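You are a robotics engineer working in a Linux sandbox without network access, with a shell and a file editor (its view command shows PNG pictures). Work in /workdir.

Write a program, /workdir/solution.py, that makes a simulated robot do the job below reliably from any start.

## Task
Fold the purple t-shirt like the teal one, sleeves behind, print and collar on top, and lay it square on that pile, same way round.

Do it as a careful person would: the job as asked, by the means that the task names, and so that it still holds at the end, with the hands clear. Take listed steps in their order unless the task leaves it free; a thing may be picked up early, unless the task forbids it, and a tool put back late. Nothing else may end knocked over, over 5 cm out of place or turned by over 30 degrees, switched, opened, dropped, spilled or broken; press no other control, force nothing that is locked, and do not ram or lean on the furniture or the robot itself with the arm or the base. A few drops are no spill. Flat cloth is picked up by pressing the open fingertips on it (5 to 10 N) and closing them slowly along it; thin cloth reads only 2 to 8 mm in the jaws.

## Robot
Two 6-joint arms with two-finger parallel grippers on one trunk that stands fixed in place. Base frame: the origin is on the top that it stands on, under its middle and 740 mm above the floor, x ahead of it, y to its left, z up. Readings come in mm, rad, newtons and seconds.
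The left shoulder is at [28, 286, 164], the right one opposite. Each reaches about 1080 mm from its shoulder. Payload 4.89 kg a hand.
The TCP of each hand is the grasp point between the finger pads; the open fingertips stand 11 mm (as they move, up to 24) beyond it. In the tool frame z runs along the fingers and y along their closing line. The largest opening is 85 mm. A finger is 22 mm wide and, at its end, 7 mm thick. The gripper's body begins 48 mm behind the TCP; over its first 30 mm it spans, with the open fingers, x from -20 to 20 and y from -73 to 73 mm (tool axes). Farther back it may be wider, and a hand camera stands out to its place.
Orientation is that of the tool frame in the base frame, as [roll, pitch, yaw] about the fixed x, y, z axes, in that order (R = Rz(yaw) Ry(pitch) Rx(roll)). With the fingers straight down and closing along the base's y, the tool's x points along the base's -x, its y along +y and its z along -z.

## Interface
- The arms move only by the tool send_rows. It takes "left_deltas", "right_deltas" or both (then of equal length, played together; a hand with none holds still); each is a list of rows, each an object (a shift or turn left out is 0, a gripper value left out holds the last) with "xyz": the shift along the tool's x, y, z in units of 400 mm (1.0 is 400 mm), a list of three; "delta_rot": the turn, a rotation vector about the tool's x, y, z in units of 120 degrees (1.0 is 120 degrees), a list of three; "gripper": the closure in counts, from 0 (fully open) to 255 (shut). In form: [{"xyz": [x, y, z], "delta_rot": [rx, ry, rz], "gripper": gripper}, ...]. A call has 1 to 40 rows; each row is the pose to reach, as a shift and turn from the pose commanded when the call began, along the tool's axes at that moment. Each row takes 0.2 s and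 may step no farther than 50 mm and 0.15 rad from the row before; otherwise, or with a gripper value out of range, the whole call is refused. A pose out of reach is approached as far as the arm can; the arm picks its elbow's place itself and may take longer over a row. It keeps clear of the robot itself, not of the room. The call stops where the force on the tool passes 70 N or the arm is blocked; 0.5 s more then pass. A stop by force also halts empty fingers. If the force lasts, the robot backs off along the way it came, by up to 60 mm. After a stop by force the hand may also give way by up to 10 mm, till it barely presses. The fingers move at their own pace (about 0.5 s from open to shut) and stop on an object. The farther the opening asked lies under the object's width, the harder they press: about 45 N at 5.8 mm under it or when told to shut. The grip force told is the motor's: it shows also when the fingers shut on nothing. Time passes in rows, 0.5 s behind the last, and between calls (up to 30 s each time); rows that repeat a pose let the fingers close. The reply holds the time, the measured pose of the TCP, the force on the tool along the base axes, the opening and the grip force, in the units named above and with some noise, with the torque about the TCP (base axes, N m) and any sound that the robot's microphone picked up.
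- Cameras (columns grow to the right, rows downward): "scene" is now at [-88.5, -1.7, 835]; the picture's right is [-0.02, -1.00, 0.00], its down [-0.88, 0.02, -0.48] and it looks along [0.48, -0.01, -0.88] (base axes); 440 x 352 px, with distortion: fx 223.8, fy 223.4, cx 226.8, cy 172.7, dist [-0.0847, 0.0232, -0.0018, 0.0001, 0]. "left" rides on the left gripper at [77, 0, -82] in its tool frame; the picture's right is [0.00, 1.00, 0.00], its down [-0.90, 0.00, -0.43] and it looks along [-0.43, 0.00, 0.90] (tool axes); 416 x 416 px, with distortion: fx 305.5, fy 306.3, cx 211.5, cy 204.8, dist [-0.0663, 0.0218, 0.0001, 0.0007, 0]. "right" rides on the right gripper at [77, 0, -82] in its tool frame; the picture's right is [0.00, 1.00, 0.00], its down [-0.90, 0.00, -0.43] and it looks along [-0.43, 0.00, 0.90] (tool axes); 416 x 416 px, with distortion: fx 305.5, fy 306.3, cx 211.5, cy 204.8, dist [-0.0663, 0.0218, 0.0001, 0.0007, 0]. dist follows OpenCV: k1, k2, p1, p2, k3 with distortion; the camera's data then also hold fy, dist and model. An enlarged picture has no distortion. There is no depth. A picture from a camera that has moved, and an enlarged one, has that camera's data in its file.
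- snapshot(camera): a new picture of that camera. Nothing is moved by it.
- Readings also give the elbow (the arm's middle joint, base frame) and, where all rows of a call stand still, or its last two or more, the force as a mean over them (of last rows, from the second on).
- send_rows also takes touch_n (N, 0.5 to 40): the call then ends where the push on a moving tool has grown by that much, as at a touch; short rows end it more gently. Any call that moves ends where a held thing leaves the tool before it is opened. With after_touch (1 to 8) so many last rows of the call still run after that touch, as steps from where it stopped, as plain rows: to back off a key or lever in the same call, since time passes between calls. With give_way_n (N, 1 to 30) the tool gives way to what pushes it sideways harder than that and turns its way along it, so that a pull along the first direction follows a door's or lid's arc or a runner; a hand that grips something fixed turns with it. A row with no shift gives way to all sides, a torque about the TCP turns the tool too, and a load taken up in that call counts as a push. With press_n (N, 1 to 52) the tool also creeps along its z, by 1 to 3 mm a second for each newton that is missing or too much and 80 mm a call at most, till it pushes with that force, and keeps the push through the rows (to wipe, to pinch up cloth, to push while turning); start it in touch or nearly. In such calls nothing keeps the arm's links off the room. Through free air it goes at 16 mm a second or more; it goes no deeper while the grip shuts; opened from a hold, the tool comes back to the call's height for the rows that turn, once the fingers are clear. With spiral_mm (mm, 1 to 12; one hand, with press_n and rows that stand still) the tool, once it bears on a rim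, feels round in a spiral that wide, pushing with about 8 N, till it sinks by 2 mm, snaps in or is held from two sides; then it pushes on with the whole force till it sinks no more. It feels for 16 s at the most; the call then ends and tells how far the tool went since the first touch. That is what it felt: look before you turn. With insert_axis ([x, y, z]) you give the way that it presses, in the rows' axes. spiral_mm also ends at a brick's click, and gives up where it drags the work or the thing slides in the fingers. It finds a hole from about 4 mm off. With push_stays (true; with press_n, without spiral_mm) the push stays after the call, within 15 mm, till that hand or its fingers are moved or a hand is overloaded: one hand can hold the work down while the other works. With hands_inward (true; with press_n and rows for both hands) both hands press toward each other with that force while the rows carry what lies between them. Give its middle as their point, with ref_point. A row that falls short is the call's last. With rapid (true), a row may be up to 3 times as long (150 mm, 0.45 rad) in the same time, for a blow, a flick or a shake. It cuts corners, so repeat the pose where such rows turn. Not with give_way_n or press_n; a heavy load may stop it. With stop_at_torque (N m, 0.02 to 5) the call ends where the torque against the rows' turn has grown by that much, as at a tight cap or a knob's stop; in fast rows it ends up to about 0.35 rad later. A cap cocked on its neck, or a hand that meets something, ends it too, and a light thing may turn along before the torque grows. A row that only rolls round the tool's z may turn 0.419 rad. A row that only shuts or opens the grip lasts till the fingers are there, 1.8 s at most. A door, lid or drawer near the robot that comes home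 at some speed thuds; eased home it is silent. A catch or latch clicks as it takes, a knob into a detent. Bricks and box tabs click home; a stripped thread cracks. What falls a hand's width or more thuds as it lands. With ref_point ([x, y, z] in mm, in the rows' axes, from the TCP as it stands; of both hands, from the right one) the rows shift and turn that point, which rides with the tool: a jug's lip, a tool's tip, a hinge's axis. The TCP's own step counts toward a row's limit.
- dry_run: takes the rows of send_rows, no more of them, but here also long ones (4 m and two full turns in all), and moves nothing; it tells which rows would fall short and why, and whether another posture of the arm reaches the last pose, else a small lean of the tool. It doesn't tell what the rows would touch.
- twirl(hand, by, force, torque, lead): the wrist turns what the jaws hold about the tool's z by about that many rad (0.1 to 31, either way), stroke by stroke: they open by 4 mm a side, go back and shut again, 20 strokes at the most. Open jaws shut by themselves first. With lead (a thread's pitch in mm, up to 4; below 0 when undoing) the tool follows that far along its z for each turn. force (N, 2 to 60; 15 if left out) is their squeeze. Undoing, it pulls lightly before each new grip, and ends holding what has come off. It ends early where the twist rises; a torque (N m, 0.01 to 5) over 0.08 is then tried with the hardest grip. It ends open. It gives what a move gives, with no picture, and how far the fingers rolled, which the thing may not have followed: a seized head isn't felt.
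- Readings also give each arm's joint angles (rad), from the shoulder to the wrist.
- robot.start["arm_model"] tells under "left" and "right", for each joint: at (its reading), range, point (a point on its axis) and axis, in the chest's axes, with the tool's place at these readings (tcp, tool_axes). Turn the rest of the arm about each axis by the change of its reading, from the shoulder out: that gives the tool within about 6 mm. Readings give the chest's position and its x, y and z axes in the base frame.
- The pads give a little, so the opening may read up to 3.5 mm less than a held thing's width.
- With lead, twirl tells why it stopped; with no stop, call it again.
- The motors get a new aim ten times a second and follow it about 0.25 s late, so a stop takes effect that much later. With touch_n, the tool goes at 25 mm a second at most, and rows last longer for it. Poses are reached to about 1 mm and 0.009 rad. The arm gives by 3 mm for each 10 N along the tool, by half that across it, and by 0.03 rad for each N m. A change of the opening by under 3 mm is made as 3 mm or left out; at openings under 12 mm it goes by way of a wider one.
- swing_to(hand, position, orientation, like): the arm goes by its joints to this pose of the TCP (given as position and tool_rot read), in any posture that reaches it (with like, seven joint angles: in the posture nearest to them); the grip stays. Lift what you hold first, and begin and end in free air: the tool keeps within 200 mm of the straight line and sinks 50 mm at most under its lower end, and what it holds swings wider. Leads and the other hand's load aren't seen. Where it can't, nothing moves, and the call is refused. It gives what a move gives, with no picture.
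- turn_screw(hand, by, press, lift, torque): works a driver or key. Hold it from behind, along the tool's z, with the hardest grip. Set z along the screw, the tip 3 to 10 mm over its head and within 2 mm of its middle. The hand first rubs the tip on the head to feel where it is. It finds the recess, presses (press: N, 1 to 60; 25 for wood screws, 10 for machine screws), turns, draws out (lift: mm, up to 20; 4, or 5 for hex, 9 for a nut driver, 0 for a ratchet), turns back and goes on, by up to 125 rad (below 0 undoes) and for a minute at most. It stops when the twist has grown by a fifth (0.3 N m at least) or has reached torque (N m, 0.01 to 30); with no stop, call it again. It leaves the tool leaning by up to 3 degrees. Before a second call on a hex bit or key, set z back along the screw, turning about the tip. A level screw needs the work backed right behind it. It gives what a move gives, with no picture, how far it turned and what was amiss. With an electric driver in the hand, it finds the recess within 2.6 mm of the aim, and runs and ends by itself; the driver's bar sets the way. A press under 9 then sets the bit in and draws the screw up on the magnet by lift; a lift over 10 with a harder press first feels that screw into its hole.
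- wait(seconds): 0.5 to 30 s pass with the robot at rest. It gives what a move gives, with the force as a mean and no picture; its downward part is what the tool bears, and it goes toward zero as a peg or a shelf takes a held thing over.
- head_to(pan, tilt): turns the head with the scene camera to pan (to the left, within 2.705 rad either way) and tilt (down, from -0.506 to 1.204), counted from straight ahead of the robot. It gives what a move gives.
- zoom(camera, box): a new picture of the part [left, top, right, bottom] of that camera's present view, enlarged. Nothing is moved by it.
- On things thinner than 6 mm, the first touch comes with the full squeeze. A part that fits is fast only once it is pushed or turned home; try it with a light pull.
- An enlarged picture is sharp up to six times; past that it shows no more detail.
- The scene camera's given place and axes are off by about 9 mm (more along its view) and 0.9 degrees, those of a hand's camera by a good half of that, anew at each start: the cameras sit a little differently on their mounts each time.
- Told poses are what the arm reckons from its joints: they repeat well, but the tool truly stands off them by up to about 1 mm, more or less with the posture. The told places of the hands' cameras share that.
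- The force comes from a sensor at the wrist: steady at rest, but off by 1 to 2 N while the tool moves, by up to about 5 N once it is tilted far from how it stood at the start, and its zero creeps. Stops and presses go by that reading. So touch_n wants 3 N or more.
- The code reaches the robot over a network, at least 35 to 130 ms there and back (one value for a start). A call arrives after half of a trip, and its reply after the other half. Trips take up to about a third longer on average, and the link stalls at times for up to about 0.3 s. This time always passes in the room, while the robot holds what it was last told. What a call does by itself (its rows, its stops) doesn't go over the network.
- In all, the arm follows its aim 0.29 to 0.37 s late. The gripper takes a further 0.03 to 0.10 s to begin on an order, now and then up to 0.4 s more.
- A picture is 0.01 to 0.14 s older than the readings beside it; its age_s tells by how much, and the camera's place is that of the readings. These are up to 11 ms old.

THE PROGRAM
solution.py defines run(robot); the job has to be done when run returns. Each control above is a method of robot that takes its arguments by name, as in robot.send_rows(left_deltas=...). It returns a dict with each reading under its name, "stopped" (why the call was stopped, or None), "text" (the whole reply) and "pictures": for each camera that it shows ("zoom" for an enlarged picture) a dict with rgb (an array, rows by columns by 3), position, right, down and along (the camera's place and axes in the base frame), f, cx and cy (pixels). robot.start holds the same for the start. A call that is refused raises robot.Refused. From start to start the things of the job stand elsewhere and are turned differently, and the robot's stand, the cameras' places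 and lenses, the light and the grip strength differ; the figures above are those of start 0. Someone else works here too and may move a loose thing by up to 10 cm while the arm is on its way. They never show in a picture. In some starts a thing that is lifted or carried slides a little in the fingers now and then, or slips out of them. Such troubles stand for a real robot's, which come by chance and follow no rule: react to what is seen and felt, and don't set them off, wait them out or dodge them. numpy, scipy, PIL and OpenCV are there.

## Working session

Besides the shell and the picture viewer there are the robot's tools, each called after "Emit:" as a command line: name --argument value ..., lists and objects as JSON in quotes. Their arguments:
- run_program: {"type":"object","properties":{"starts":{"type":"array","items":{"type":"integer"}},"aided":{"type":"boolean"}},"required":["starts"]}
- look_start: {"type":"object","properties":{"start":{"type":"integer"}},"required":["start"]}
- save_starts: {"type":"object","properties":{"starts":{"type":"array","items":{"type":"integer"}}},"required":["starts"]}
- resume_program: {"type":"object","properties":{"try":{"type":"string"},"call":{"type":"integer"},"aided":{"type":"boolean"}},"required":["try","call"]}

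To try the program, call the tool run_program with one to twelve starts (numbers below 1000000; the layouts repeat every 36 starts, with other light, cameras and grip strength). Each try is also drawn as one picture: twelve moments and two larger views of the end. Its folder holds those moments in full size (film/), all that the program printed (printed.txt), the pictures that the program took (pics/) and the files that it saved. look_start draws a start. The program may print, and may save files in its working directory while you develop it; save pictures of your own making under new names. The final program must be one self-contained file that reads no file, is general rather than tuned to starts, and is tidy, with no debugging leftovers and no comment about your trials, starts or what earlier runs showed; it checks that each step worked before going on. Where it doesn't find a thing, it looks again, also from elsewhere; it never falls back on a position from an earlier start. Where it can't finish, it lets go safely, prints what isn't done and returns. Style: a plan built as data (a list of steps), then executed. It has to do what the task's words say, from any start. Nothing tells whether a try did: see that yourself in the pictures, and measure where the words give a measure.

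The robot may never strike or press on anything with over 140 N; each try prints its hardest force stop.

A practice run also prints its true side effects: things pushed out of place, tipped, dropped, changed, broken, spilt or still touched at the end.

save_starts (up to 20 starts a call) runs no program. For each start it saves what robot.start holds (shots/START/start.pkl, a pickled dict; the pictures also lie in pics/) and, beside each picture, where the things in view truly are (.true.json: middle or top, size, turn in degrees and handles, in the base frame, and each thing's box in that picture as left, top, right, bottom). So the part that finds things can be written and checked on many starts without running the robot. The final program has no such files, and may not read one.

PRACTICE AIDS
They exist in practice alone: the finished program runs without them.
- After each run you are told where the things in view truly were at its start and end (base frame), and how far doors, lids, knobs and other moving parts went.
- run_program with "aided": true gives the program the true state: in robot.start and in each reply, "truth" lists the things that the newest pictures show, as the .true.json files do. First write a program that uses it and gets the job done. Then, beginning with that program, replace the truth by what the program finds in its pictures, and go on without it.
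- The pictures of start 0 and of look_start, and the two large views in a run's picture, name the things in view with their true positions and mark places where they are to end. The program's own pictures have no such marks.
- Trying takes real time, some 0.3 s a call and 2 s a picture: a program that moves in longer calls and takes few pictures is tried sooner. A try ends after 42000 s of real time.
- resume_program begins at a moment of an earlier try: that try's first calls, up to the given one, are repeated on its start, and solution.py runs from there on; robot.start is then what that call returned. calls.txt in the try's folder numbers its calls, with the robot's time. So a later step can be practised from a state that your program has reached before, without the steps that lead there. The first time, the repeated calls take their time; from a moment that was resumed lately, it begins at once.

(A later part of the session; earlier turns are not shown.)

```bash
cd /workdir && ls -la . src src/p exp tools runs | head -120 && wc -l src/p/*.py exp/f1.py src/wrap.py
```

```text
.:
total 1060
drwxr-xr-x 11 agent agent   4096 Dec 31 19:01 .
drwxr-xr-x 22 root  root    4096 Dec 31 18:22 ..
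drwxr-xr-x  2 agent agent   4096 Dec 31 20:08 __pycache__
drwxr-xr-x  2 agent agent   4096 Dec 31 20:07 exp
-rw-r--r--  1 agent agent 988841 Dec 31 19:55 kept.pkl
-rw-r--r--  1 agent agent   5506 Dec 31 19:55 log.txt
drwxr-xr-x  2 agent agent   4096 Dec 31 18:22 pics
drwxr-xr-x 48 agent agent   4096 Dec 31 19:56 runs
drwxr-xr-x 38 agent agent   4096 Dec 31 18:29 shots
-rw-r--r--  1 agent agent  39201 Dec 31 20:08 solution.py
drwxr-xr-x  3 agent agent   4096 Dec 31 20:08 src
drwxr-xr-x  3 agent agent   4096 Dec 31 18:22 start0
drwxr-xr-x  2 agent agent   4096 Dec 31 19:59 tools
drwxr-xr-x  2 agent agent   4096 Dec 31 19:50 view

exp:
total 44
drwxr-xr-x  2 agent agent 4096 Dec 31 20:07 .
drwxr-xr-x 11 agent agent 4096 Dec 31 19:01 ..
-rw-r--r--  1 agent agent  517 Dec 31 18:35 e1.py
-rw-r--r--  1 agent agent  664 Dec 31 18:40 e2.py
-rw-r--r--  1 agent agent 2417 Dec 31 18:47 e3.py
-rw-r--r--  1 agent agent 2846 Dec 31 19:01 e4.py
-rw-r--r--  1 agent agent 4230 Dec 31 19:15 e5.py
-rw-r--r--  1 agent agent 1798 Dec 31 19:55 e6.py
-rw-r--r--  1 agent agent 4379 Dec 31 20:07 f1.py

runs:
total 192
drwxr-xr-x 48 agent agent 4096 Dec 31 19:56 .
drwxr-xr-x 11 agent agent 4096 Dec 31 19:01 ..
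drwxr-xr-x  3 agent agent 4096 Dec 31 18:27 002_start1
drwxr-xr-x  4 agent agent 4096 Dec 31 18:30 004_start0
drwxr-xr-x  4 agent agent 4096 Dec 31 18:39 005_start0
drwxr-xr-x  4 agent agent 4096 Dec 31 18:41 006_start0
drwxr-xr-x  4 agent agent 4096 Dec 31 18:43 007_start0
drwxr-xr-x  4 agent agent 4096 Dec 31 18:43 007_start1
drwxr-xr-x  4 agent agent 4096 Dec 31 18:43 007_start11
drwxr-xr-x  4 agent agent 4096 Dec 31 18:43 007_start8
drwxr-xr-x  4 agent agent 4096 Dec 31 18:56 008_start0
drwxr-xr-x  4 agent agent 4096 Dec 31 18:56 008_start1
drwxr-xr-x  4 agent agent 4096 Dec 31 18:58 008_start10
drwxr-xr-x  4 agent agent 4096 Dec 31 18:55 008_start11
drwxr-xr-x  4 agent agent 4096 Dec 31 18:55 008_start22
drwxr-xr-x  4 agent agent 4096 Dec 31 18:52 008_start23
drwxr-xr-x  4 agent agent 4096 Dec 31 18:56 008_start24
drwxr-xr-x  4 agent agent 4096 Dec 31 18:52 008_start8
drwxr-xr-x  4 agent agent 4096 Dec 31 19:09 009_start0
drwxr-xr-x  4 agent agent 4096 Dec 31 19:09 009_start10
drwxr-xr-x  4 agent agent 4096 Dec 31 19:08 009_start11
drwxr-xr-x  4 agent agent 4096 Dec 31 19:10 009_start14
drwxr-xr-x  4 agent agent 4096 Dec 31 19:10 009_start20
drwxr-xr-x  4 agent agent 4096 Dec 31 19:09 009_start22
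drwxr-xr-x  4 agent agent 4096 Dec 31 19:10 009_start23
drwxr-xr-x  4 agent agent 4096 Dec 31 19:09 009_start24
drwxr-xr-x  4 agent agent 4096 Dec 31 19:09 009_start25
drwxr-xr-x  4 agent agent 4096 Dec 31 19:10 009_start4
drwxr-xr-x  4 agent agent 4096 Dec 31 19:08 009_start8
drwxr-xr-x  4 agent agent 4096 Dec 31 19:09 009_start9
drwxr-xr-x  4 agent agent 4096 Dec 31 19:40 010_start0
drwxr-xr-x  4 agent agent 4096 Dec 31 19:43 010_start10
drwxr-xr-x  4 agent agent 4096 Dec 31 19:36 010_start11
drwxr-xr-x  4 agent agent 4096 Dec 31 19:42 010_start14
drwxr-xr-x  4 agent agent 4096 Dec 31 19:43 010_start20
drwxr-xr-x  4 agent agent 4096 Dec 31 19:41 010_start22
drwxr-xr-x  4 agent agent 4096 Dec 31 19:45 010_start23
drwxr-xr-x  4 agent agent 4096 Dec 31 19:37 010_start24
drwxr-xr-x  4 agent agent 4096 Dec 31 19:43 010_start25
drwxr-xr-x  4 agent agent 4096 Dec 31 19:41 010_start4
drwxr-xr-x  4 agent agent 4096 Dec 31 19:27 010_start8
drwxr-xr-x  4 agent agent 4096 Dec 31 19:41 010_start9
drwxr-xr-x  4 agent agent 4096 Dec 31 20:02 011_start0
drwxr-xr-x  4 agent agent 4096 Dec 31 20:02 011_start18
drwxr-xr-x  4 agent agent 4096 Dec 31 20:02 011_start2
drwxr-xr-x  4 agent agent 4096 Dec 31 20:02 011_start20
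drwxr-xr-x  4 agent agent 4096 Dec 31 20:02 011_start32
drwxr-xr-x  4 agent agent 4096 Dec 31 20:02 011_start5

src:
total 28
drwxr-xr-x  3 agent agent  4096 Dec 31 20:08 .
drwxr-xr-x 11 agent agent  4096 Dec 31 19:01 ..
-rw-r--r--  1 agent agent 10696 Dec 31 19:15 dev.py
drwxr-xr-x  2 agent agent  4096 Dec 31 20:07 p
-rw-r--r--  1 agent agent  1717 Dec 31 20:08 wrap.py

src/p:
total 52
drwxr-xr-x 2 agent agent 4096 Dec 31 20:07 .
drwxr-xr-x 3 agent agent 4096 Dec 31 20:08 ..
-rw-r--r-- 1 agent agent 7547 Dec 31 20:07 0_base.py
-rw-r--r-- 1 agent agent 4970 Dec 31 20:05 1_find.py
-rw-r--r-- 1 agent agent 1213 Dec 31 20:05 2_shape.py
-rw-r--r-- 1 agent agent 6947 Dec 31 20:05 3_rig.py
-rw-r--r-- 1 agent agent 4968 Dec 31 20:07 4_moves.py
-rw-r--r-- 1 agent agent 7460 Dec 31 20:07 5_steps.py

tools:
total 40
drwxr-xr-x  2 agent agent 4096 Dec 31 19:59 .
drwxr-xr-x 11 agent agent 4096 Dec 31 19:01 ..
-rw-r--r--  1 agent agent  850 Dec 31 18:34 geo.py
-rw-r--r--  1 agent agent  863 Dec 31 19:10 kept.py
-rw-r--r--  1 agent agent  458 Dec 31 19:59 lay.py
-rwxr-xr-x  1 agent agent  199 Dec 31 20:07 mk.sh
-rw-r--r--  1 agent agent 5986 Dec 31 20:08 mock.py
-rw-r--r--  1 agent agent  807 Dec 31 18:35 pics.py
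-rw-r--r--  1 agent agent  548 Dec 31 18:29 sheet.py
  213 src/p/0_base.py
  110 src/p/1_find.py
   29 src/p/2_shape.py
  138 src/p/3_rig.py
  103 src/p/4_moves.py
  150 src/p/5_steps.py
   77 exp/f1.py
   31 src/wrap.py
  851 total
```

```bash
cd /workdir && cat src/p/0_base.py src/p/1_find.py src/p/2_shape.py
```

```text
"""Fold the purple t-shirt like the teal one and lay it on that pile.

The shirt is spread in the air by its two sleeves, laid out, turned onto its face by the hem,
folded (both sides, then the hem) and turned over onto the pile. Lengths are in mm and angles
in rad, in the base frame.
"""
import itertools
from collections import namedtuple

import cv2
import numpy as np
from scipy import ndimage
from scipy.optimize import least_squares
from scipy.spatial.transform import Rotation

HANDS = ("left", "right")
SIDE = {"left": 1, "right": -1}
OTHER = {"left": "right", "right": "left"}
UP = np.array([0.0, 0.0, 1.0])
QUARTER = np.pi / 2

# The robot.
ARM_BASE = {hand: np.array([60.0, 420.0 * SIDE[hand], 0.0]) for hand in HANDS}
ARM_BASE_RADIUS = 76
POST_RADIUS = 55        # the camera post stands at the origin
WRIST_BACK = 242        # from the TCP back to the wrist
WRIST_ROOM = 240        # the elbow cannot bring the wrist nearer to the arm's base than this
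FULL_OPENING = 85
HEAD_TILT = 0.97

# The garments.
BODY_WIDTH = 305
BODY_LENGTH = 430
SLEEVE_SPAN = 490
CUFF_TO_HEM = 335       # along the body
CLOTH_TOP = 5           # height of a shirt lying flat
PILE_TOP = 42


class Trouble(Exception):
    """A step did not work."""


# ---------------------------------------------------------------- geometry

def vec(x, y, z=0.0):
    return np.array([x, y, z], float)


def at(point, z):
    """The point, moved to height z."""
    return vec(point[0], point[1], z)


def toward(angle):
    return vec(np.cos(angle), np.sin(angle))


def bearing(vector):
    return float(np.arctan2(vector[1], vector[0]))


def length(vector):
    return float(np.linalg.norm(vector))


def unit(vector):
    return vector / length(vector)


def wrap(angle):
    return (angle + np.pi) % (2 * np.pi) - np.pi


def aim(heading, dip=QUARTER):
    """The tool pointing along heading and dip below level, its camera on the underside.

    The fingers close level and across the heading; a dip of a quarter turn is straight down.
    """
    fingers_down = Rotation.from_matrix(np.diag([-1.0, 1.0, -1.0]))
    return Rotation.from_euler("yz", [dip - QUARTER, heading]) * fingers_down


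def wrist_offset(hand, position, rotation):
    """From the arm's base to its wrist, seen from above."""
    return at(position - WRIST_BACK * rotation.apply(UP) - ARM_BASE[hand], 0)


def leaned(hand, position, rotation):
    """The rotation, leaned away from the arm's base as far as the elbow needs."""
    for _ in range(60):
        offset = wrist_offset(hand, position, rotation)
        if length(offset) >= WRIST_ROOM:
            break
        rotation = Rotation.from_rotvec(0.015 * unit(np.cross(UP, offset))) * rotation
    return rotation


class Frame:
    """Axes on the table: u runs across the shirt (to its left), v along it."""

    def __init__(self, origin, angle):
        self.origin, self.angle = at(origin, 0), angle
        self.v, self.u = toward(angle), toward(angle + QUARTER)

    def point(self, u, v, z=0.0):
        return self.origin + u * self.u + v * self.v + z * UP

    def local(self, points):
        """The u and the v of the points."""
        offset = np.asarray(points) - self.origin
        return offset @ self.u, offset @ self.v


# ---------------------------------------------------------------- pictures

class View:
    """A picture with its camera, the mount's error (a turn and a shift) taken out."""

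    def __init__(self, picture, error=np.zeros(6)):
        self.picture = picture
        self.origin = np.array(picture["position"]) + error[3:]
        axes = [picture["right"], picture["down"], picture["along"]]
        self.axes = Rotation.from_rotvec(error[:3]).apply(axes)

    def pixel(self, points):
        local = (np.asarray(points) - self.origin) @ self.axes.T
        flat = local[..., :2] / np.maximum(local[..., 2:], 1)
        picture = self.picture
        if "dist" in picture:
            r2 = np.minimum((flat ** 2).sum(-1, keepdims=True), 2)
            flat = flat * (1 + picture["dist"][0] * r2 + picture["dist"][1] * r2 ** 2)
        focal = picture["f"], picture.get("fy", picture["f"])
        return flat * focal + (picture["cx"], picture["cy"])

    def sample(self, image, points):
        """The image's values where a grid of points appears in it; zero outside."""
        pixels = self.pixel(points).astype(np.float32)
        return cv2.remap(image.astype(np.float32), pixels[..., 0], pixels[..., 1], cv2.INTER_LINEAR)

    def tints(self):
        """Red and blue against green, which shadows hardly change, and the brightness (logs)."""
        logs = np.log(cv2.GaussianBlur(self.picture["rgb"].astype(np.float32), (0, 0), 0.8) + 6)
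        return logs[..., 0] - logs[..., 1], logs[..., 2] - logs[..., 1], logs[..., 1]

    def colour(self, name):
        """Where the picture shows this colour. Wood, floor and greys have no magenta in them."""
        red, blue, _ = self.tints()
        magenta = 1.15 * red + blue
        if name == "purple":
            return (magenta > 0.3) & (blue > -0.06)
        if name == "teal":
            return (magenta < -0.29) & (blue > -0.16)
        return (magenta < -0.16) & (blue < -0.33)


def largest(mask):
    """The mask's largest piece, with its holes filled."""
    labels, count = ndimage.label(mask)
    if count == 0:
        return mask
    return ndimage.binary_fill_holes(labels == 1 + np.argmax(np.bincount(labels.ravel())[1:]))


def disc(radius):
    size = 2 * int(round(radius)) + 1
    return cv2.getStructuringElement(cv2.MORPH_ELLIPSE, (size, size))


def morph(mask, operation, radius):
    return cv2.morphologyEx(mask.astype(np.uint8), operation, disc(radius)) > 0


def box_corners(low, high):
    return np.array([vec(x, y, z) for x in (low[0], high[0]) for y in (low[1], high[1])
                     for z in (low[2], high[2])])


def find_fingertips(picture, position, rotation):
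    """The pixel at which the TCP of a shut gripper really appears, and how well it matched."""
    view = View(picture)
    red, blue, _ = view.tints()

    def outline(*parts):
        mask = np.zeros(red.shape, np.uint8)
        for low, high in parts:
            corners = view.pixel(position + rotation.apply(box_corners(low, high)))
            cv2.fillConvexPoly(mask, cv2.convexHull(corners.round().astype(np.int32)), 1)
        return mask > 0

    body = outline(((-6, -10, -70), (6, 10, -45)))
    grey = np.hypot(red - np.median(red[body]), blue - np.median(blue[body])) < 0.14
    fingers = outline(((-11, -7, -14), (11, 7, 24)), ((-11, -13, -30), (11, 13, 6)))
    around = outline(((-17, -21, -4), (17, 21, 34))) & ~fingers
    weights = fingers / fingers.sum() - around / around.sum()
    rows, columns = ndimage.find_objects((fingers | around).astype(int))[0]
    scores = cv2.matchTemplate(grey.astype(np.float32), weights[rows, columns].astype(np.float32),
                               cv2.TM_CCORR)
    _, match, _, corner = cv2.minMaxLoc(scores)
    return view.pixel(position) + corner - (columns.start, rows.start), match


def mount_error(sightings):
    """The scene camera's error, from (picture, point, pixel) sightings of known points."""
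    spread = np.array([0.012] * 3 + [7.0] * 3)

    def misfit(scaled):
        misses = [(View(picture, scaled * spread).pixel(point) - pixel) * 600 / picture["f"]
                  for picture, point, pixel in sightings]
        return np.concatenate(misses + [scaled])

    return least_squares(misfit, np.zeros(6), loss="soft_l1", f_scale=2).x * spread


# ---------------------------------------------------------------- things on the table

Pile = namedtuple("Pile", "frame width length")  # the frame's v points to the collar


def grid(xs, ys, z=0.0):
    return np.stack(np.broadcast_arrays(xs[:, None], ys[None, :], float(z)), -1)


class Outline:
    """The largest piece of a level plane that a mask in a picture covers."""

    CELL = 1.5
    GRID = grid(np.arange(-150, 780, CELL), np.arange(-560, 620, CELL))

    def __init__(self, view, mask, height, name):
        self.view, self.height = view, height
        self.mask = largest(morph(self.lift(mask), cv2.MORPH_OPEN, 1))
        self.cells = self.GRID[self.mask]
        self.area = len(self.cells) * self.CELL ** 2
        if self.area < 8000:
            raise Trouble(f"the {name} is not in sight")
        rims, _ = cv2.findContours(self.mask.astype(np.uint8), cv2.RETR_EXTERNAL, cv2.CHAIN_APPROX_NONE)
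        rim = max(rims, key=len)[:, 0]
        self.rim = self.GRID[rim[:, 1], rim[:, 0]]
        self.middle = self.cells.mean(0)

    def lift(self, image):
        """A mask of the picture, carried over to the plane."""
        return self.view.sample(image, self.GRID + self.height * UP) > 0.5

    def covers(self, points):
        index = ((np.asarray(points) - self.GRID[0, 0]) / self.CELL).round().astype(int)
        rows, columns = self.mask.shape
        return self.mask[index[..., 0].clip(0, rows - 1), index[..., 1].clip(0, columns - 1)]

    def box(self, angle):
        """The tightest box around it, as (frame, width, length), with v within 45 degrees of angle."""
        (x, y), _, turn = cv2.minAreaRect(self.rim[:, :2].astype(np.float32))
        frame = Frame(vec(x, y), angle + wrap(4 * (np.radians(turn) - angle)) / 4)
        u, v = frame.local(self.rim)
        return frame, np.ptp(u), np.ptp(v)


def print_mask(view, cloth):
    """The pale print, in a picture in which cloth masks the shirt that bears it."""
    _, _, brightness = view.tints()
    gaps = morph(cloth, cv2.MORPH_CLOSE, view.picture["f"] / 70) & ~cloth
    red, _, _ = view.tints()
    pale = (brightness > np.median(brightness[cloth]) + 0.55) & (red < 0.2)
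    return gaps & pale


def find_table_edge(view):
    """The x of the table's far edge: the sharpest change of colour that runs right across."""
    xs = np.arange(250.0, 760.0, 2.0)
    points = grid(xs, np.arange(-280.0, 281.0, 4.0))
    clothes = view.colour("purple") | view.colour("teal") | view.colour("yellow")
    hidden = morph(view.sample(clothes, points) > 0.5, cv2.MORPH_DILATE, 6)
    colours = np.stack([view.sample(tint, points) for tint in view.tints()], -1) * (4, 4, 1)
    change = ndimage.gaussian_filter(colours, (2, 2, 0), order=(1, 0, 0)) * ~hidden[..., None]
    strength = np.linalg.norm(np.median(change, axis=1), axis=1)
    if strength.max() < 0.012:
        raise Trouble("the table's far edge is not in sight")
    return xs[strength.argmax()]


def find_pile(view):
    """The teal shirt. The yellow bud of its print points to the collar."""
    teal = Outline(view, view.colour("teal"), PILE_TOP - 8, "teal shirt")
    design = morph(teal.mask, cv2.MORPH_ERODE, 10) & ~teal.lift(view.colour("teal"))
    if design.sum() < 300:
        raise Trouble("the teal shirt's print is not in sight")
    points = teal.GRID[design]
    blue = view.sample(view.tints()[1], teal.GRID + PILE_TOP * UP)[design]
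    bud = points[blue <= np.percentile(blue, 5)]
    return Pile(*teal.box(bearing(bud.mean(0) - points.mean(0))))


Corner = namedtuple("Corner", "point edge inward score")


def find_corners(outline):
    """The outline's square corners, the cleanest first. Cuffs and hems have such corners.

    Each comes with the way along its straighter edge and the way from that edge into the cloth.
    """
    rim = outline.rim[::2]
    fits = []
    for index, point in enumerate(rim):
        around = np.roll(rim, -index, axis=0) - point
        sides = []
        for side in (around, np.roll(around[::-1], 1, axis=0)):
            far = np.linalg.norm(side, axis=1)
            near, whole = side[:np.argmax(far > 22) + 1], side[:np.argmax(far > 60) + 1]
            sides.append((unit(near[-1]), unit(whole[-1]), np.abs(np.cross(near, unit(near[-1]))[:, 2]).max(),
                          np.abs(np.cross(whole, unit(whole[-1]))[:, 2]).max()))
        long, short = sorted(sides, key=lambda side: side[3])
        angle = np.arccos(np.clip(long[0] @ short[0], -1, 1))
        if angle < 2.3 and outline.covers(point + 8 * unit(long[0] + short[0])):
            inward = np.cross(UP, long[1])
            fits.append(Corner(point, long[1], inward * np.sign(inward @ short[0]),
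                               long[3] + short[2] + 8 * abs(angle - QUARTER)))
    corners = []
    for fit in sorted(fits, key=lambda corner: corner.score):
        if all(length(fit.point - corner.point) > 35 for corner in corners):
            corners.append(fit)
    return corners


Body = namedtuple("Body", "frame corners widths")


def rim_span(outline, frame, stations):
    """The lowest and highest u of the outline at each of these v."""
    u, v = frame.local(outline.rim)
    near = np.abs(v - np.asarray(stations)[:, None]) < 4
    if not near.any(axis=1).all():
        raise Trouble("the shirt does not lie spread out")
    return np.where(near, u, np.inf).min(axis=1), np.where(near, u, -np.inf).max(axis=1)


def find_body(outline, angle, reach):
    """The lower body of a shirt that runs roughly along angle from its hem, for at least reach.

    The frame starts in the middle of the hem; the corners are those at +u and at -u.
    """
    frame = Frame(outline.middle, angle)
    stations = np.arange(30.0, reach, 15.0)
    for _ in range(2):
        u, v = frame.local(outline.rim)
        corners = {side: outline.rim[np.argmax(side * u - v)] for side in (1, -1)}
        frame = Frame((corners[1] + corners[-1]) / 2, frame.angle)
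        low, high = rim_span(outline, frame, stations)
        slope, offset = np.polyfit(stations, (low + high) / 2, 1)
        frame = Frame(frame.point(offset, 0), frame.angle + np.arctan(slope))
    return Body(frame, corners, high - low)
```

```bash
cd /workdir && cat src/p/3_rig.py src/p/4_moves.py
```

```text
# ---------------------------------------------------------------- the robot

PARKED = {hand: (vec(560, 170 * SIDE[hand], 380), aim(-1.0 * SIDE[hand])) for hand in HANDS}
EMPTY = 0.8  # the jaws read less than this with no cloth in them


class Rig:
    """Moves the hands through waypoints, each a dict of hand: (position, rotation or None)."""

    def __init__(self, robot):
        self.robot, self.reply = robot, robot.start
        self.pose = {hand: self.measured(hand) for hand in HANDS}
        self.wish = {hand: self.pose[hand][1] for hand in HANDS}
        self.holding = set()
        self.head = None
        self.error = np.zeros(6)

    def measured(self, hand):
        return (np.array(self.reply[hand + "_position"], float),
                Rotation.from_euler("xyz", self.reply[hand + "_tool_rot"]))

    def position(self, hand):
        return self.pose[hand][0]

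    def width(self, hand):
        return self.reply[hand + "_width"]

    def rows(self, waypoints, step, turn=0.145):
        """The waypoints cut into rows, and the rotations last asked for."""
        hands = [hand for hand in HANDS if any(hand in waypoint for waypoint in waypoints)]
        rows, wish = [{hand: self.pose[hand] for hand in hands}], dict(self.wish)
        for waypoint in waypoints:
            start, goal = rows[-1], dict(rows[-1])
            for hand, (position, rotation) in waypoint.items():
                wish[hand] = wish[hand] if rotation is None else rotation
                goal[hand] = position, leaned(hand, position, wish[hand])
            count = 1
            while True:
                part = [start] + [{hand: between(hand, start[hand], goal[hand], (k + 1) / count)
                                   for hand in hands} for k in range(count)]
                excess = max(max(length(b[hand][0] - a[hand][0]) / step,
                                 (a[hand][1].inv() * b[hand][1]).magnitude() / turn)
                             for a, b in zip(part, part[1:]) for hand in hands)
                if excess <= 1:
                    break
                if count > 200:
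                    raise Trouble("the way leads over an arm's base")
                count = max(count + 1, int(count * excess))
            rows += part[1:]
        return rows[1:], wish

    def deltas(self, rows, openings=()):
        """The rows as the robot takes them; openings are for the first rows, None for no change."""
        calls = {}
        for hand in rows[0]:
            position, rotation = self.pose[hand]
            deltas = [{"xyz": (rotation.inv().apply(row[hand][0] - position) / 400).tolist(),
                       "delta_rot": ((rotation.inv() * row[hand][1]).as_rotvec() / np.radians(120)).tolist()}
                      for row in rows]
            for delta, opening in zip(deltas, openings):
                if opening is not None:
                    delta["gripper"] = int(round(255 * (1 - opening / FULL_OPENING)))
            calls[hand + "_deltas"] = deltas
        return calls

    def send(self, rows, openings=(), **options):
        """Plays the rows and checks that the hands arrived and still hold what they held."""
        for first in range(0, len(rows), 40):
            part = rows[first:first + 40]
            self.reply = self.robot.send_rows(**self.deltas(part, openings[first:]), **options)
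            misses = []
            for hand, (position, rotation) in part[-1].items():
                reached = self.measured(hand)
                misses.append(length(reached[0] - position))
                turned = (reached[1].inv() * rotation).magnitude() > 0.03
                lost = options or self.reply["stopped"] or misses[-1] > 3 or turned
                self.pose[hand] = reached if lost else (position, rotation)
            slipped = {hand for hand in self.holding if self.width(hand) < EMPTY}
            self.holding -= slipped
            if slipped:
                raise Trouble(f"the cloth slipped out of the {' and the '.join(slipped)} hand")
            if not options and (self.reply["stopped"] or max(misses) > 12):
                raise Trouble(f"a move fell short ({self.reply['stopped'] or 'out of reach'})")

    def move(self, *waypoints, step=48, opening=None, rest=0):
        rows, self.wish = self.rows(waypoints, step)
        self.send(rows + rows[-1:] * rest, [opening])

    def reaches(self, *waypoints):
        rows, _ = self.rows(waypoints, step=200, turn=0.6)
        keep = np.unique(np.linspace(0, len(rows) - 1, 40).round().astype(int))
        return "short" not in self.robot.dry_run(**self.deltas([rows[k] for k in keep]))["text"]

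    def shut(self, hands, openings, **options):
        """Shuts the fingers by way of these openings and checks that there is cloth in them."""
        self.send([{hand: self.pose[hand] for hand in hands}] * len(openings), openings, **options)
        self.holding |= {hand for hand in hands if self.width(hand) >= EMPTY}
        if not self.holding.issuperset(hands):
            raise Trouble("the fingers shut on nothing")

    def pinch(self, hands, opening):
        """Picks up flat cloth: presses the open fingertips on it and closes them slowly."""
        self.shut(hands, [None, None] + list(np.linspace(opening, 0, 5)[1:]), press_n=7)

    def release(self, hands, opening, *waypoints):
        """Opens the fingers, lifts them clear and goes on through the waypoints."""
        self.holding -= set(hands)
        self.send([{hand: self.pose[hand] for hand in hands}], [opening])
        self.move({hand: (self.position(hand) + 80 * UP, None) for hand in hands}, *waypoints)

    def park(self):
        """Takes both hands out of the scene camera's view of the table."""
        if any(length(self.position(hand) - PARKED[hand][0]) > 10 for hand in HANDS):
            self.move({hand: (at(self.position(hand), max(self.position(hand)[2], 160)), None)
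                       for hand in HANDS}, PARKED)

    def zoom(self, points):
        """An enlarged picture of the scene camera that shows these points."""
        pixels = View(self.head).pixel(points)
        size = self.head["rgb"].shape[1::-1]
        box = np.concatenate([np.clip(pixels.min(0), 0, size), np.clip(pixels.max(0) + 1, 0, size)])
        return self.robot.zoom(camera="scene", box=[int(side) for side in box])["pictures"]["zoom"]

    def look(self, low, high):
        """The scene camera's view of the box between these corners."""
        return View(self.zoom(box_corners(low, high)), self.error)

    def hand_view(self, hand):
        return View(self.robot.snapshot(camera=hand)["pictures"][hand])


def between(hand, start, goal, share):
    """The pose that lies this share of the way from start to goal."""
    position = start[0] + share * (goal[0] - start[0])
    rotation = start[1] * Rotation.from_rotvec(share * (start[1].inv() * goal[1]).as_rotvec())
    return position, leaned(hand, position, rotation)


# ---------------------------------------------------------------- ways of handling cloth

FINGERTIPS = 24  # beyond the TCP


def grip_options(hand, point, closing):
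    """(awkwardness, rotation) for each way to pinch at point with the fingers closing along closing."""
    options = []
    outward = unit(at(point - ARM_BASE[hand], 0))
    for heading in (closing + QUARTER, closing - QUARTER):
        for tilt in (0, 0.13, -0.13, 0.26, -0.26, 0.39, -0.39, 0.52, -0.52):
            rotation = aim(heading, QUARTER + tilt)
            if length(wrist_offset(hand, point - FINGERTIPS * rotation.apply(UP), rotation)) > WRIST_ROOM - 8:
                options.append((4 * abs(tilt) - 0.8 * toward(heading) @ outward, rotation))
    return options


class Hold:
    """Cloth in the fingers. Its paths are lists of ({hand: place of the fingertips}, turn)."""

    def __init__(self, rig, rotations):
        self.rig, self.rotations = rig, rotations
        self.hands = list(rotations)

    def waypoints(self, path):
        waypoints = []
        for places, turn in path:
            waypoints.append({})
            for hand, place in places.items():
                rotation = Rotation.from_euler("z", turn) * self.rotations[hand]
                fingers = leaned(hand, place - FINGERTIPS * rotation.apply(UP), rotation).apply(UP)
                corner = 11 * length(fingers[:2]) * UP
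                waypoints[-1][hand] = place - FINGERTIPS * fingers + corner, rotation
        return waypoints

    def follow(self, path, **options):
        self.rig.move(*self.waypoints(path), **options)


def pick_up(rig, grips, opening, path):
    """Pinches at grips, {hand: (point, closing direction)}, in a way that can follow the path."""
    points = {hand: point for hand, (point, _) in grips.items()}
    approach = [({hand: point + rise * UP for hand, point in points.items()}, 0) for rise in (90, 0)]
    choices = itertools.product(*(grip_options(hand, *grip) for hand, grip in grips.items()))
    for choice in sorted(choices, key=lambda choice: sum(option[0] for option in choice))[:40]:
        hold = Hold(rig, {hand: option[1] for hand, option in zip(grips, choice)})
        if rig.reaches(*hold.waypoints(approach + path)):
            hold.follow(approach, opening=opening)
            rig.pinch(hold.hands, opening)
            return hold
    raise Trouble("the hands cannot get at the cloth")


def fold_path(starts, ends, rise=0.7):
    """Carries each hand over in an arc that is a little flatter than the cloth would allow."""
    path = []
    for angle in np.linspace(0, np.pi, 11)[1:]:
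        path.append(({hand: start + (ends[hand] - start) * (1 - np.cos(angle)) / 2
                      + UP * rise * np.sin(angle) * length(ends[hand] - start) / 2
                      for hand, start in starts.items()}, 0))
    return path


def trailing_curve(hanging, drag):
    """(distance still to go, height) for laying down hanging cloth so that it trails.

    Along a parabola the cloth settles with no slack; the drag on top of that pulls it smooth.
    """
    return [(hanging * share ** 2 + drag * share, hanging * share)
            for share in (1.06, 0.98, 0.88, 0.75, 0.6, 0.45, 0.3, 0.15, 0)]


def clear_of_bases(point):
    """The point, moved out of the way of the arms' bases."""
    for base in ARM_BASE.values():
        offset = at(point - base, 0)
        point = point + unit(offset) * max(0, ARM_BASE_RADIUS + 85 - length(offset))
    return point


def choose_site(edge, pile):
    """Where the shirt can lie flat, face down: a frame from the middle of its hem to its collar."""
    half = [(0, 0), (75, 0), (152, 0), (152, 70), (152, 140), (152, 210), (152, 270), (200, 245),
            (222, 290), (245, 335), (190, 365), (132, 395), (52, 430)]
    shape = np.array(half + [(-u, v) for u, v in half[1:]], float)
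    natural = 0.0 if pile.frame.v[0] < 0 else np.pi
    best = None
    for angle in natural + np.radians(np.arange(-20, 21, 4)):
        origins = grid(np.arange(60.0, edge - 50, 8), np.arange(-240.0, 241, 8)).reshape(-1, 1, 3)
        points = origins + shape[:, :1] * toward(angle + QUARTER) + shape[:, 1:] * toward(angle)
        u, v = pile.frame.local(points)
        on_pile = np.minimum(pile.width / 2 - np.abs(u), pile.length / 2 - np.abs(v)) + 30
        crowding = [(points[..., 0] - edge + 15, 1), (on_pile, 4), (np.abs(points[..., 1]) - 400, 2),
                    (POST_RADIUS + 45 - np.linalg.norm(points, axis=-1), 30)]
        crowding += [(ARM_BASE_RADIUS + 80 - np.linalg.norm(points - base, axis=-1), 5)
                     for base in ARM_BASE.values()]
        cost = sum(weight * np.maximum(depth, 0).sum(1) for depth, weight in crowding)
        cost += 200 * abs(angle - natural) + 0.1 * np.linalg.norm(points.mean(1) - vec(390, 0), axis=-1)
        if best is None or cost.min() < best[0]:
            best = cost.min(), Frame(origins[cost.argmin(), 0], angle)
    return best[1]
```

```bash
cd /workdir && cat src/p/5_steps.py exp/f1.py src/wrap.py; cat tools/mk.sh
```

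```text
# ---------------------------------------------------------------- the steps

class Job:
    """What is known of the table, and the steps that work on it."""

    def __init__(self, robot):
        self.rig = Rig(robot)
        self.edge = self.pile = self.site = None
        self.side = {}  # for each hand, the sign of the site's u on its side

    def shirt(self, height=CLOTH_TOP):
        """Clears the view and finds the shirt's outline."""
        self.rig.park()
        view = self.rig.look(vec(0, -450), vec(self.edge + 40, 450))
        rough = Outline(view, view.colour("purple"), height, "purple shirt")
        view = self.rig.look(rough.cells.min(0) - 30, rough.cells.max(0) + 30)
        return Outline(view, view.colour("purple"), height, "purple shirt")

    def look_at_pile(self):
        view = self.rig.look(vec(-100, -560), vec(self.edge, 560))
        rough = Outline(view, view.colour("teal"), PILE_TOP, "teal shirt")
        self.pile = find_pile(self.rig.look(rough.cells.min(0) - 50, rough.cells.max(0) + 50))

    def calibrate(self):
        """Finds how the scene camera sits on its mount, by showing it the fingertips."""
        rig = self.rig
        rig.robot.head_to(pan=0.0, tilt=HEAD_TILT)
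        rig.head = rig.robot.snapshot(camera="scene")["pictures"]["scene"]
        sightings = []
        for x, y, heading in ((430, 200, QUARTER), (220, 130, 2.2)):
            rig.move({hand: (vec(x, y * SIDE[hand], 170), aim(-heading * SIDE[hand], 0.8)) for hand in HANDS},
                     opening=0, rest=1)
            for hand in HANDS:
                position, rotation = rig.measured(hand)
                picture = rig.zoom(box_corners(position - 70, position + 70))
                pixel, match = find_fingertips(picture, position, rotation)
                if match > 0.6:
                    sightings.append((picture, position, pixel))
        if len(sightings) < 3:
            raise Trouble("the scene camera does not show the fingertips")
        rig.error = mount_error(sightings)

    def survey(self):
        self.rig.park()
        self.edge = find_table_edge(self.rig.look(vec(240, -300), vec(770, 300)))
        self.look_at_pile()
        self.site = choose_site(self.edge, self.pile)
        self.side = {hand: SIDE[hand] * int(np.sign(self.site.u[1])) for hand in HANDS}

    def lay_out(self):
        """Stretches the shirt between its sleeves and lays it out, the hem toward the site's collar end."""
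        rig, site = self.rig, self.site
        holder, taker = sorted(HANDS, key=lambda hand: -rig.position(hand)[2])
        span = length(rig.position(holder) - rig.position(taker)) - 5
        room = (self.edge - 55 - site.origin[0]) / site.v[0] - 152 * abs(site.u[0]) if site.v[0] > 0 else 400
        end = min(room, 400) - CUFF_TO_HEM
        curve = [(max(end + ahead, 15), FINGERTIPS + max(height, 55))
                 for ahead, height in trailing_curve(CUFF_TO_HEM, 70)]
        rotations = {holder: rig.wish[holder], taker: aim(site.angle - self.side[taker] * QUARTER, 1.4)}
        middle, start = (rig.position(holder) + rig.position(taker)) / 2, site.point(0, *curve[0])
        waypoints = []
        for share in (1 / 3, 2 / 3):
            half = 0.45 * span * (self.side[taker] * site.u * np.sin(share * QUARTER) - UP * np.cos(share * QUARTER))
            centre = middle + share * (start - middle)
            turning = between(taker, rig.pose[taker], (centre + half, rotations[taker]), share)[1]
            waypoints.append({holder: (centre - half, None), taker: (centre + half, turning)})
        laying = [{hand: (clear_of_bases(site.point(self.side[hand] * span / 2, v, z)), rotations[hand])
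                   for hand in HANDS} for v, z in curve]
        rig.move(*waypoints, laying[0], rest=3)
        rig.move(*laying[1:], step=40)
        rig.release(HANDS, 50)

    def turn_over(self):
        """Lifts the shirt by the corners of its hem and lays it on its face, on the site."""
        site = self.site
        body = find_body(self.shirt(), site.angle + np.pi, 120)
        width = length(body.corners[1] - body.corners[-1])
        if abs(width - BODY_WIDTH) > 25:
            raise Trouble("the hem does not lie flat")
        frame = body.frame
        grips = {hand: (at(body.corners[-side] + 10 * frame.v + 14 * side * frame.u, 4), frame.angle)
                 for hand, side in self.side.items()}
        turn = wrap(site.angle + np.pi - frame.angle)

        def across(v, z):
            return {hand: site.point(side * (width / 2 - 14), v, z) for hand, side in self.side.items()}, turn

        hem = site.local(frame.origin)[1]
        lifting = [across(hem - 50, 170), across(hem - 90, 330), across(hem - 60, 460)]
        laying = [across(22 + ahead, 8 + height) for ahead, height in trailing_curve(BODY_LENGTH - 20, 60)]
        hold = pick_up(self.rig, grips, 36, lifting + laying)
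        hold.follow(lifting + laying[:1], rest=3)
        hold.follow(laying[1:], step=40)
        self.after_lay(hold)

    def after_lay(self, hold):
        self.rig.release(HANDS, 32)

    def sleeve_grip(self, outline, body, side):
        u, v = body.frame.local(outline.cells)
        reach = np.where((v > 240) & (v < 390), side * u - 0.3 * v, -np.inf)
        tip = reach > reach.max() - 22
        return u[tip].mean(), v[tip].mean()

    def fold_sides(self):
        outline = self.shirt()
        body = find_body(outline, self.site.angle, 200)

    def fold_hem(self):
        """Folds the hem up to the shoulders."""
        outline = self.shirt(8)
        body = find_body(outline, self.site.angle, 330)
        frame = body.frame
        top = min(frame.local(outline.rim)[1].max(), BODY_LENGTH + 10)
        if frame.point(0, top)[0] > self.edge - 10:
            top = BODY_LENGTH
        crease = top - (self.pile.length + 6)
        starts, ends = {}, {}
        for hand, side in self.side.items():
            u, v = frame.local(body.corners[side])
            u = side * max(side * u - 22, 66)
            starts[hand], ends[hand] = frame.point(u, v + 10, 7), frame.point(u, 2 * crease - v - 45, 22)
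        path = fold_path(starts, ends, 0.75)
        hold = pick_up(self.rig, {hand: (start, frame.angle) for hand, start in starts.items()}, 40, path)
        hold.follow(path)
        self.rig.release(HANDS, 36)

    def stack(self):
        """Lifts the packet by its fold and lays it on the pile, which turns the print up."""
        outline = self.shirt(12)
        frame, width, depth = outline.box(self.site.angle)
        grips = {hand: (frame.point(side * 66, 12 - depth / 2, 12), frame.angle) for hand, side in self.side.items()}
        hanging = depth - 35
        lifting = [({hand: frame.point(side * 66, v - depth / 2, z) for hand, side in self.side.items()}, 0)
                   for v, z in ((50, 130), (110, hanging + 90))]

        def laying():
            pile = self.pile.frame
            turn = wrap(pile.angle + np.pi - frame.angle)
            return [({hand: pile.point(-side * 66, 42 - depth / 2 + ahead, PILE_TOP + 12 + height)
                      for hand, side in self.side.items()}, turn) for ahead, height in trailing_curve(hanging, 30)]

        hold = pick_up(self.rig, grips, 46, lifting + laying())
        hold.follow(lifting, rest=1)
        self.look_at_pile()
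        hold.follow(laying()[:1], step=40, rest=3)
        hold.follow(laying()[1:], step=30)
        self.rig.release(HANDS, 46)

STARTS={348:0,293:1,370:4,320:5,359:8,410:9,338:10,295:11,430:14,369:20,340:22,366:23}
class Dev(Job):
    def hang_up(s):
        rig=s.rig; spy=rig.robot
        o=s.shirt(10)
        for dy in (-50,50):
            rig.move({'right':(at(o.middle,370)+vec(-23,dy),aim(0)),**({'left':(vec(560,300,380),None)} if dy<0 else {})},rest=1,opening=85); rig.hand_view('right')
        c=np.array(spy.shirt['centre']); n=np.array(spy.shirt['neck'])-c
        th=np.arctan2(n[1],n[0])-np.arctan2(-55,25); T=Rotation.from_euler('z',th)
        P=at(c+T.apply(vec(20,107)),3)
        s.H=H=vec(min(370,s.edge-110),-60,620)
        hold=pick_up(rig,{'right':(P,th+0.2+QUARTER)},45,[])
        rig.move({'right':(at(P,220),None)},{'right':(H,aim(0.4)),'left':s.eye(-1.6)},rest=2)
    def eye(s,az,d=330,drop=330):
        q=aim(az,0.55); return s.H-toward(az)*d-drop*UP-q.apply([77,0,-82]),q
    def take_sleeve(s):
        rig=s.rig; spy=rig.robot; H=s.H
        for i in range(2):
            for az in ((-1.6,-2.05,-2.5) if i==0 else (-2.5,-2.05,-1.6)):
                rig.move({'left':s.eye(az)},opening=85,rest=1); rig.hand_view('left')
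            rig.look(H-vec(150,170,560),H+vec(150,170,0))
            C=np.array(spy.shirt['own_corners'])
            if MOCK: C=np.array([H,H+vec(0,-50,-450),H+vec(0,0,-450),H])
            d=wrap(bearing(C[2]-C[1])-1.3); log('tips',C[1]-H,C[2]-H,round(d,2))
            if abs(d)<1.3 or i: break
            rig.move({'right':(H,Rotation.from_euler('z',np.clip(-d+np.sign(d)*0.6,-2,2))*rig.wish['right']),'left':s.eye(-2.5)},rest=4)
        G=C[2]+18*UP; az=-1.84+np.clip(d,-0.5,0.5); q=aim(az,0.55)
        rig.move({'left':(G-toward(az)*90,q)},opening=70,rest=1); rig.hand_view('left')
        if not MOCK: G=np.array(spy.shirt['own_corners'])[2]+18*UP
        rig.move({'left':(G+toward(az)*3,q)},step=35)
        rig.shut(['left'],[0])
    def after_lay(s,hold):
        s.rig.look(vec(60,-400),vec(640,250))
        if s.var: return s.rig.release(HANDS,32)
        for h,side in s.side.items():
            a=s.rig.position(h)-24*UP; b=s.site.point(side*52,22,10)
            hold.follow(fold_path({h:a},{h:b})[1::2],step=30)
            s.rig.release([h],30,{h:(s.site.point(side*170,60,170),None)})
    def fold_sides(s):
        rig=s.rig
        o=s.shirt(); body=find_body(o,s.site.angle,200); F=body.frame; W=91
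        log('flat',body.widths.round(),F.origin.round(),round(F.angle,2),[np.round(F.local(c)) for c in body.corners.values()],round(F.local(o.rim)[1].max()))
        def sleeve(side):
            u,v=s.sleeve_grip(o,body,side); log('sleeve',side,round(u),round(v))
            return F.point(u,v,4),F.point(side*(2*W+24)-u,v,16),F.angle+QUARTER
        def corner(side):
            u,v=F.local(body.corners[side])
            if s.var==2: u-=side*13; return F.point(u,v+10,4),F.point(side*(2*W+8)-u,v+16,11),F.angle
            u-=side*9; return F.point(u,v+15,4),F.point(side*(2*W+20)-u,v+15,11),F.angle+QUARTER
        def do(G,w):
            path=fold_path({h:g[0] for h,g in G.items()},{h:g[1] for h,g in G.items()})
            hold=pick_up(rig,{h:(g[0],g[2]) for h,g in G.items()},w,path)
            hold.follow(path); rig.release(list(G),30); rig.park()
        for h,side in s.side.items():
            if s.var in(0,3): do({h:sleeve(side)},36)
            else:
                try: do({h:corner(side),OTHER[h]:sleeve(side)},32)
                except Trouble as e:
                    log('TROUBLE',e)
                    if 'cannot get' not in str(e): raise
                    do({OTHER[h]:corner(side),h:sleeve(side)},32)
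            s.rig.look(vec(60,-400),vec(640,250))
        if s.var==3:
            for h,side in s.side.items(): do({h:corner(side)},28)
    def end(s):
        s.shirt(52)
MOCK=False
def run(robot):
    spy=Spy(robot); job=Dev(spy); spy.job=job
    n=STARTS[int(spy.shirt['centre'][0])]; job.var=list(STARTS.values()).index(n)%4; log('start',n,'var',job.var)
    try:
        for name in ('calibrate','survey','hang_up','take_sleeve','lay_out','turn_over','fold_sides','fold_hem','stack','end'):
            spy.tag=name; getattr(job,name)(); spy.save()
            if name=='survey': log(job.edge,job.pile.frame.origin.round(),job.site.origin,job.site.angle,job.rig.error.round(3))
    except Exception as e:
        print(name,repr(e)); log(traceback.format_exc())
    spy.save()

# ======== development wrapper ========
import pickle, time, traceback
_out=open('log.txt','w')
def log(*a): print(*a,file=_out,flush=True)
SPY=[]
class Spy:
    def __init__(s,robot):
        SPY.append(s); s._r=robot; s.start=robot.start; s.Refused=robot.Refused; s.tag=''; s.kept=[]; s.t0=time.time(); s.last=robot.start; s.things={}; s.shirt=None; s.note(robot.start)
    def note(s,r):
        T=r.get('truth')
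        if T:
            for t in (T['things'] if isinstance(T,dict) else T):
                s.things[t['name']]=t
                if 'purple' in t['name']: s.shirt=t
    def __getattr__(s,name):
        def call(**k):
            r=getattr(s._r,name)(**k); s.note(r)
            if 'left_position' in r: s.last=r
            if name=='dry_run':
                if 'short' in r['text']: log('   dry:',r['text'][:210].replace('\n',' | '))
            elif name in('snapshot','zoom'):
                for c,p in r['pictures'].items():
                    s.kept.append(dict(cam=('z'+k['camera'] if name=='zoom' else c),tag=s.tag,pic=p,truth=s.shirt,things=dict(s.things),t=s.last['clock'],err=getattr(s,'job',None) and s.job.rig.error,
                        cmd={h:(np.array(s.last[h+'_position']),Rotation.from_euler('xyz',s.last[h+'_tool_rot'])) for h in HANDS}))
            else:
                hs=[h for h in HANDS if h+'_deltas' in k]
                log(s.tag,name,len(k[hs[0]+'_deltas']) if hs else '','P' if 'press_n' in k else '','t',r['clock'],'real',round(time.time()-s.t0),r['stopped'] or '',*[f"{h[0]}{np.round(r[h+'_position']).astype(int).tolist()} w{r[h+'_width']}" for h in hs])
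            return r
        return call
    def save(s): pickle.dump(s.kept,open('kept.pkl','wb'))
#!/bin/bash
cd /workdir
if [ "$1" = final ]; then cat src/p/*.py > solution.py; else cat src/p/*.py src/wrap.py exp/$1.py > solution.py; fi
python3 -m py_compile solution.py; wc -l solution.py; date
```

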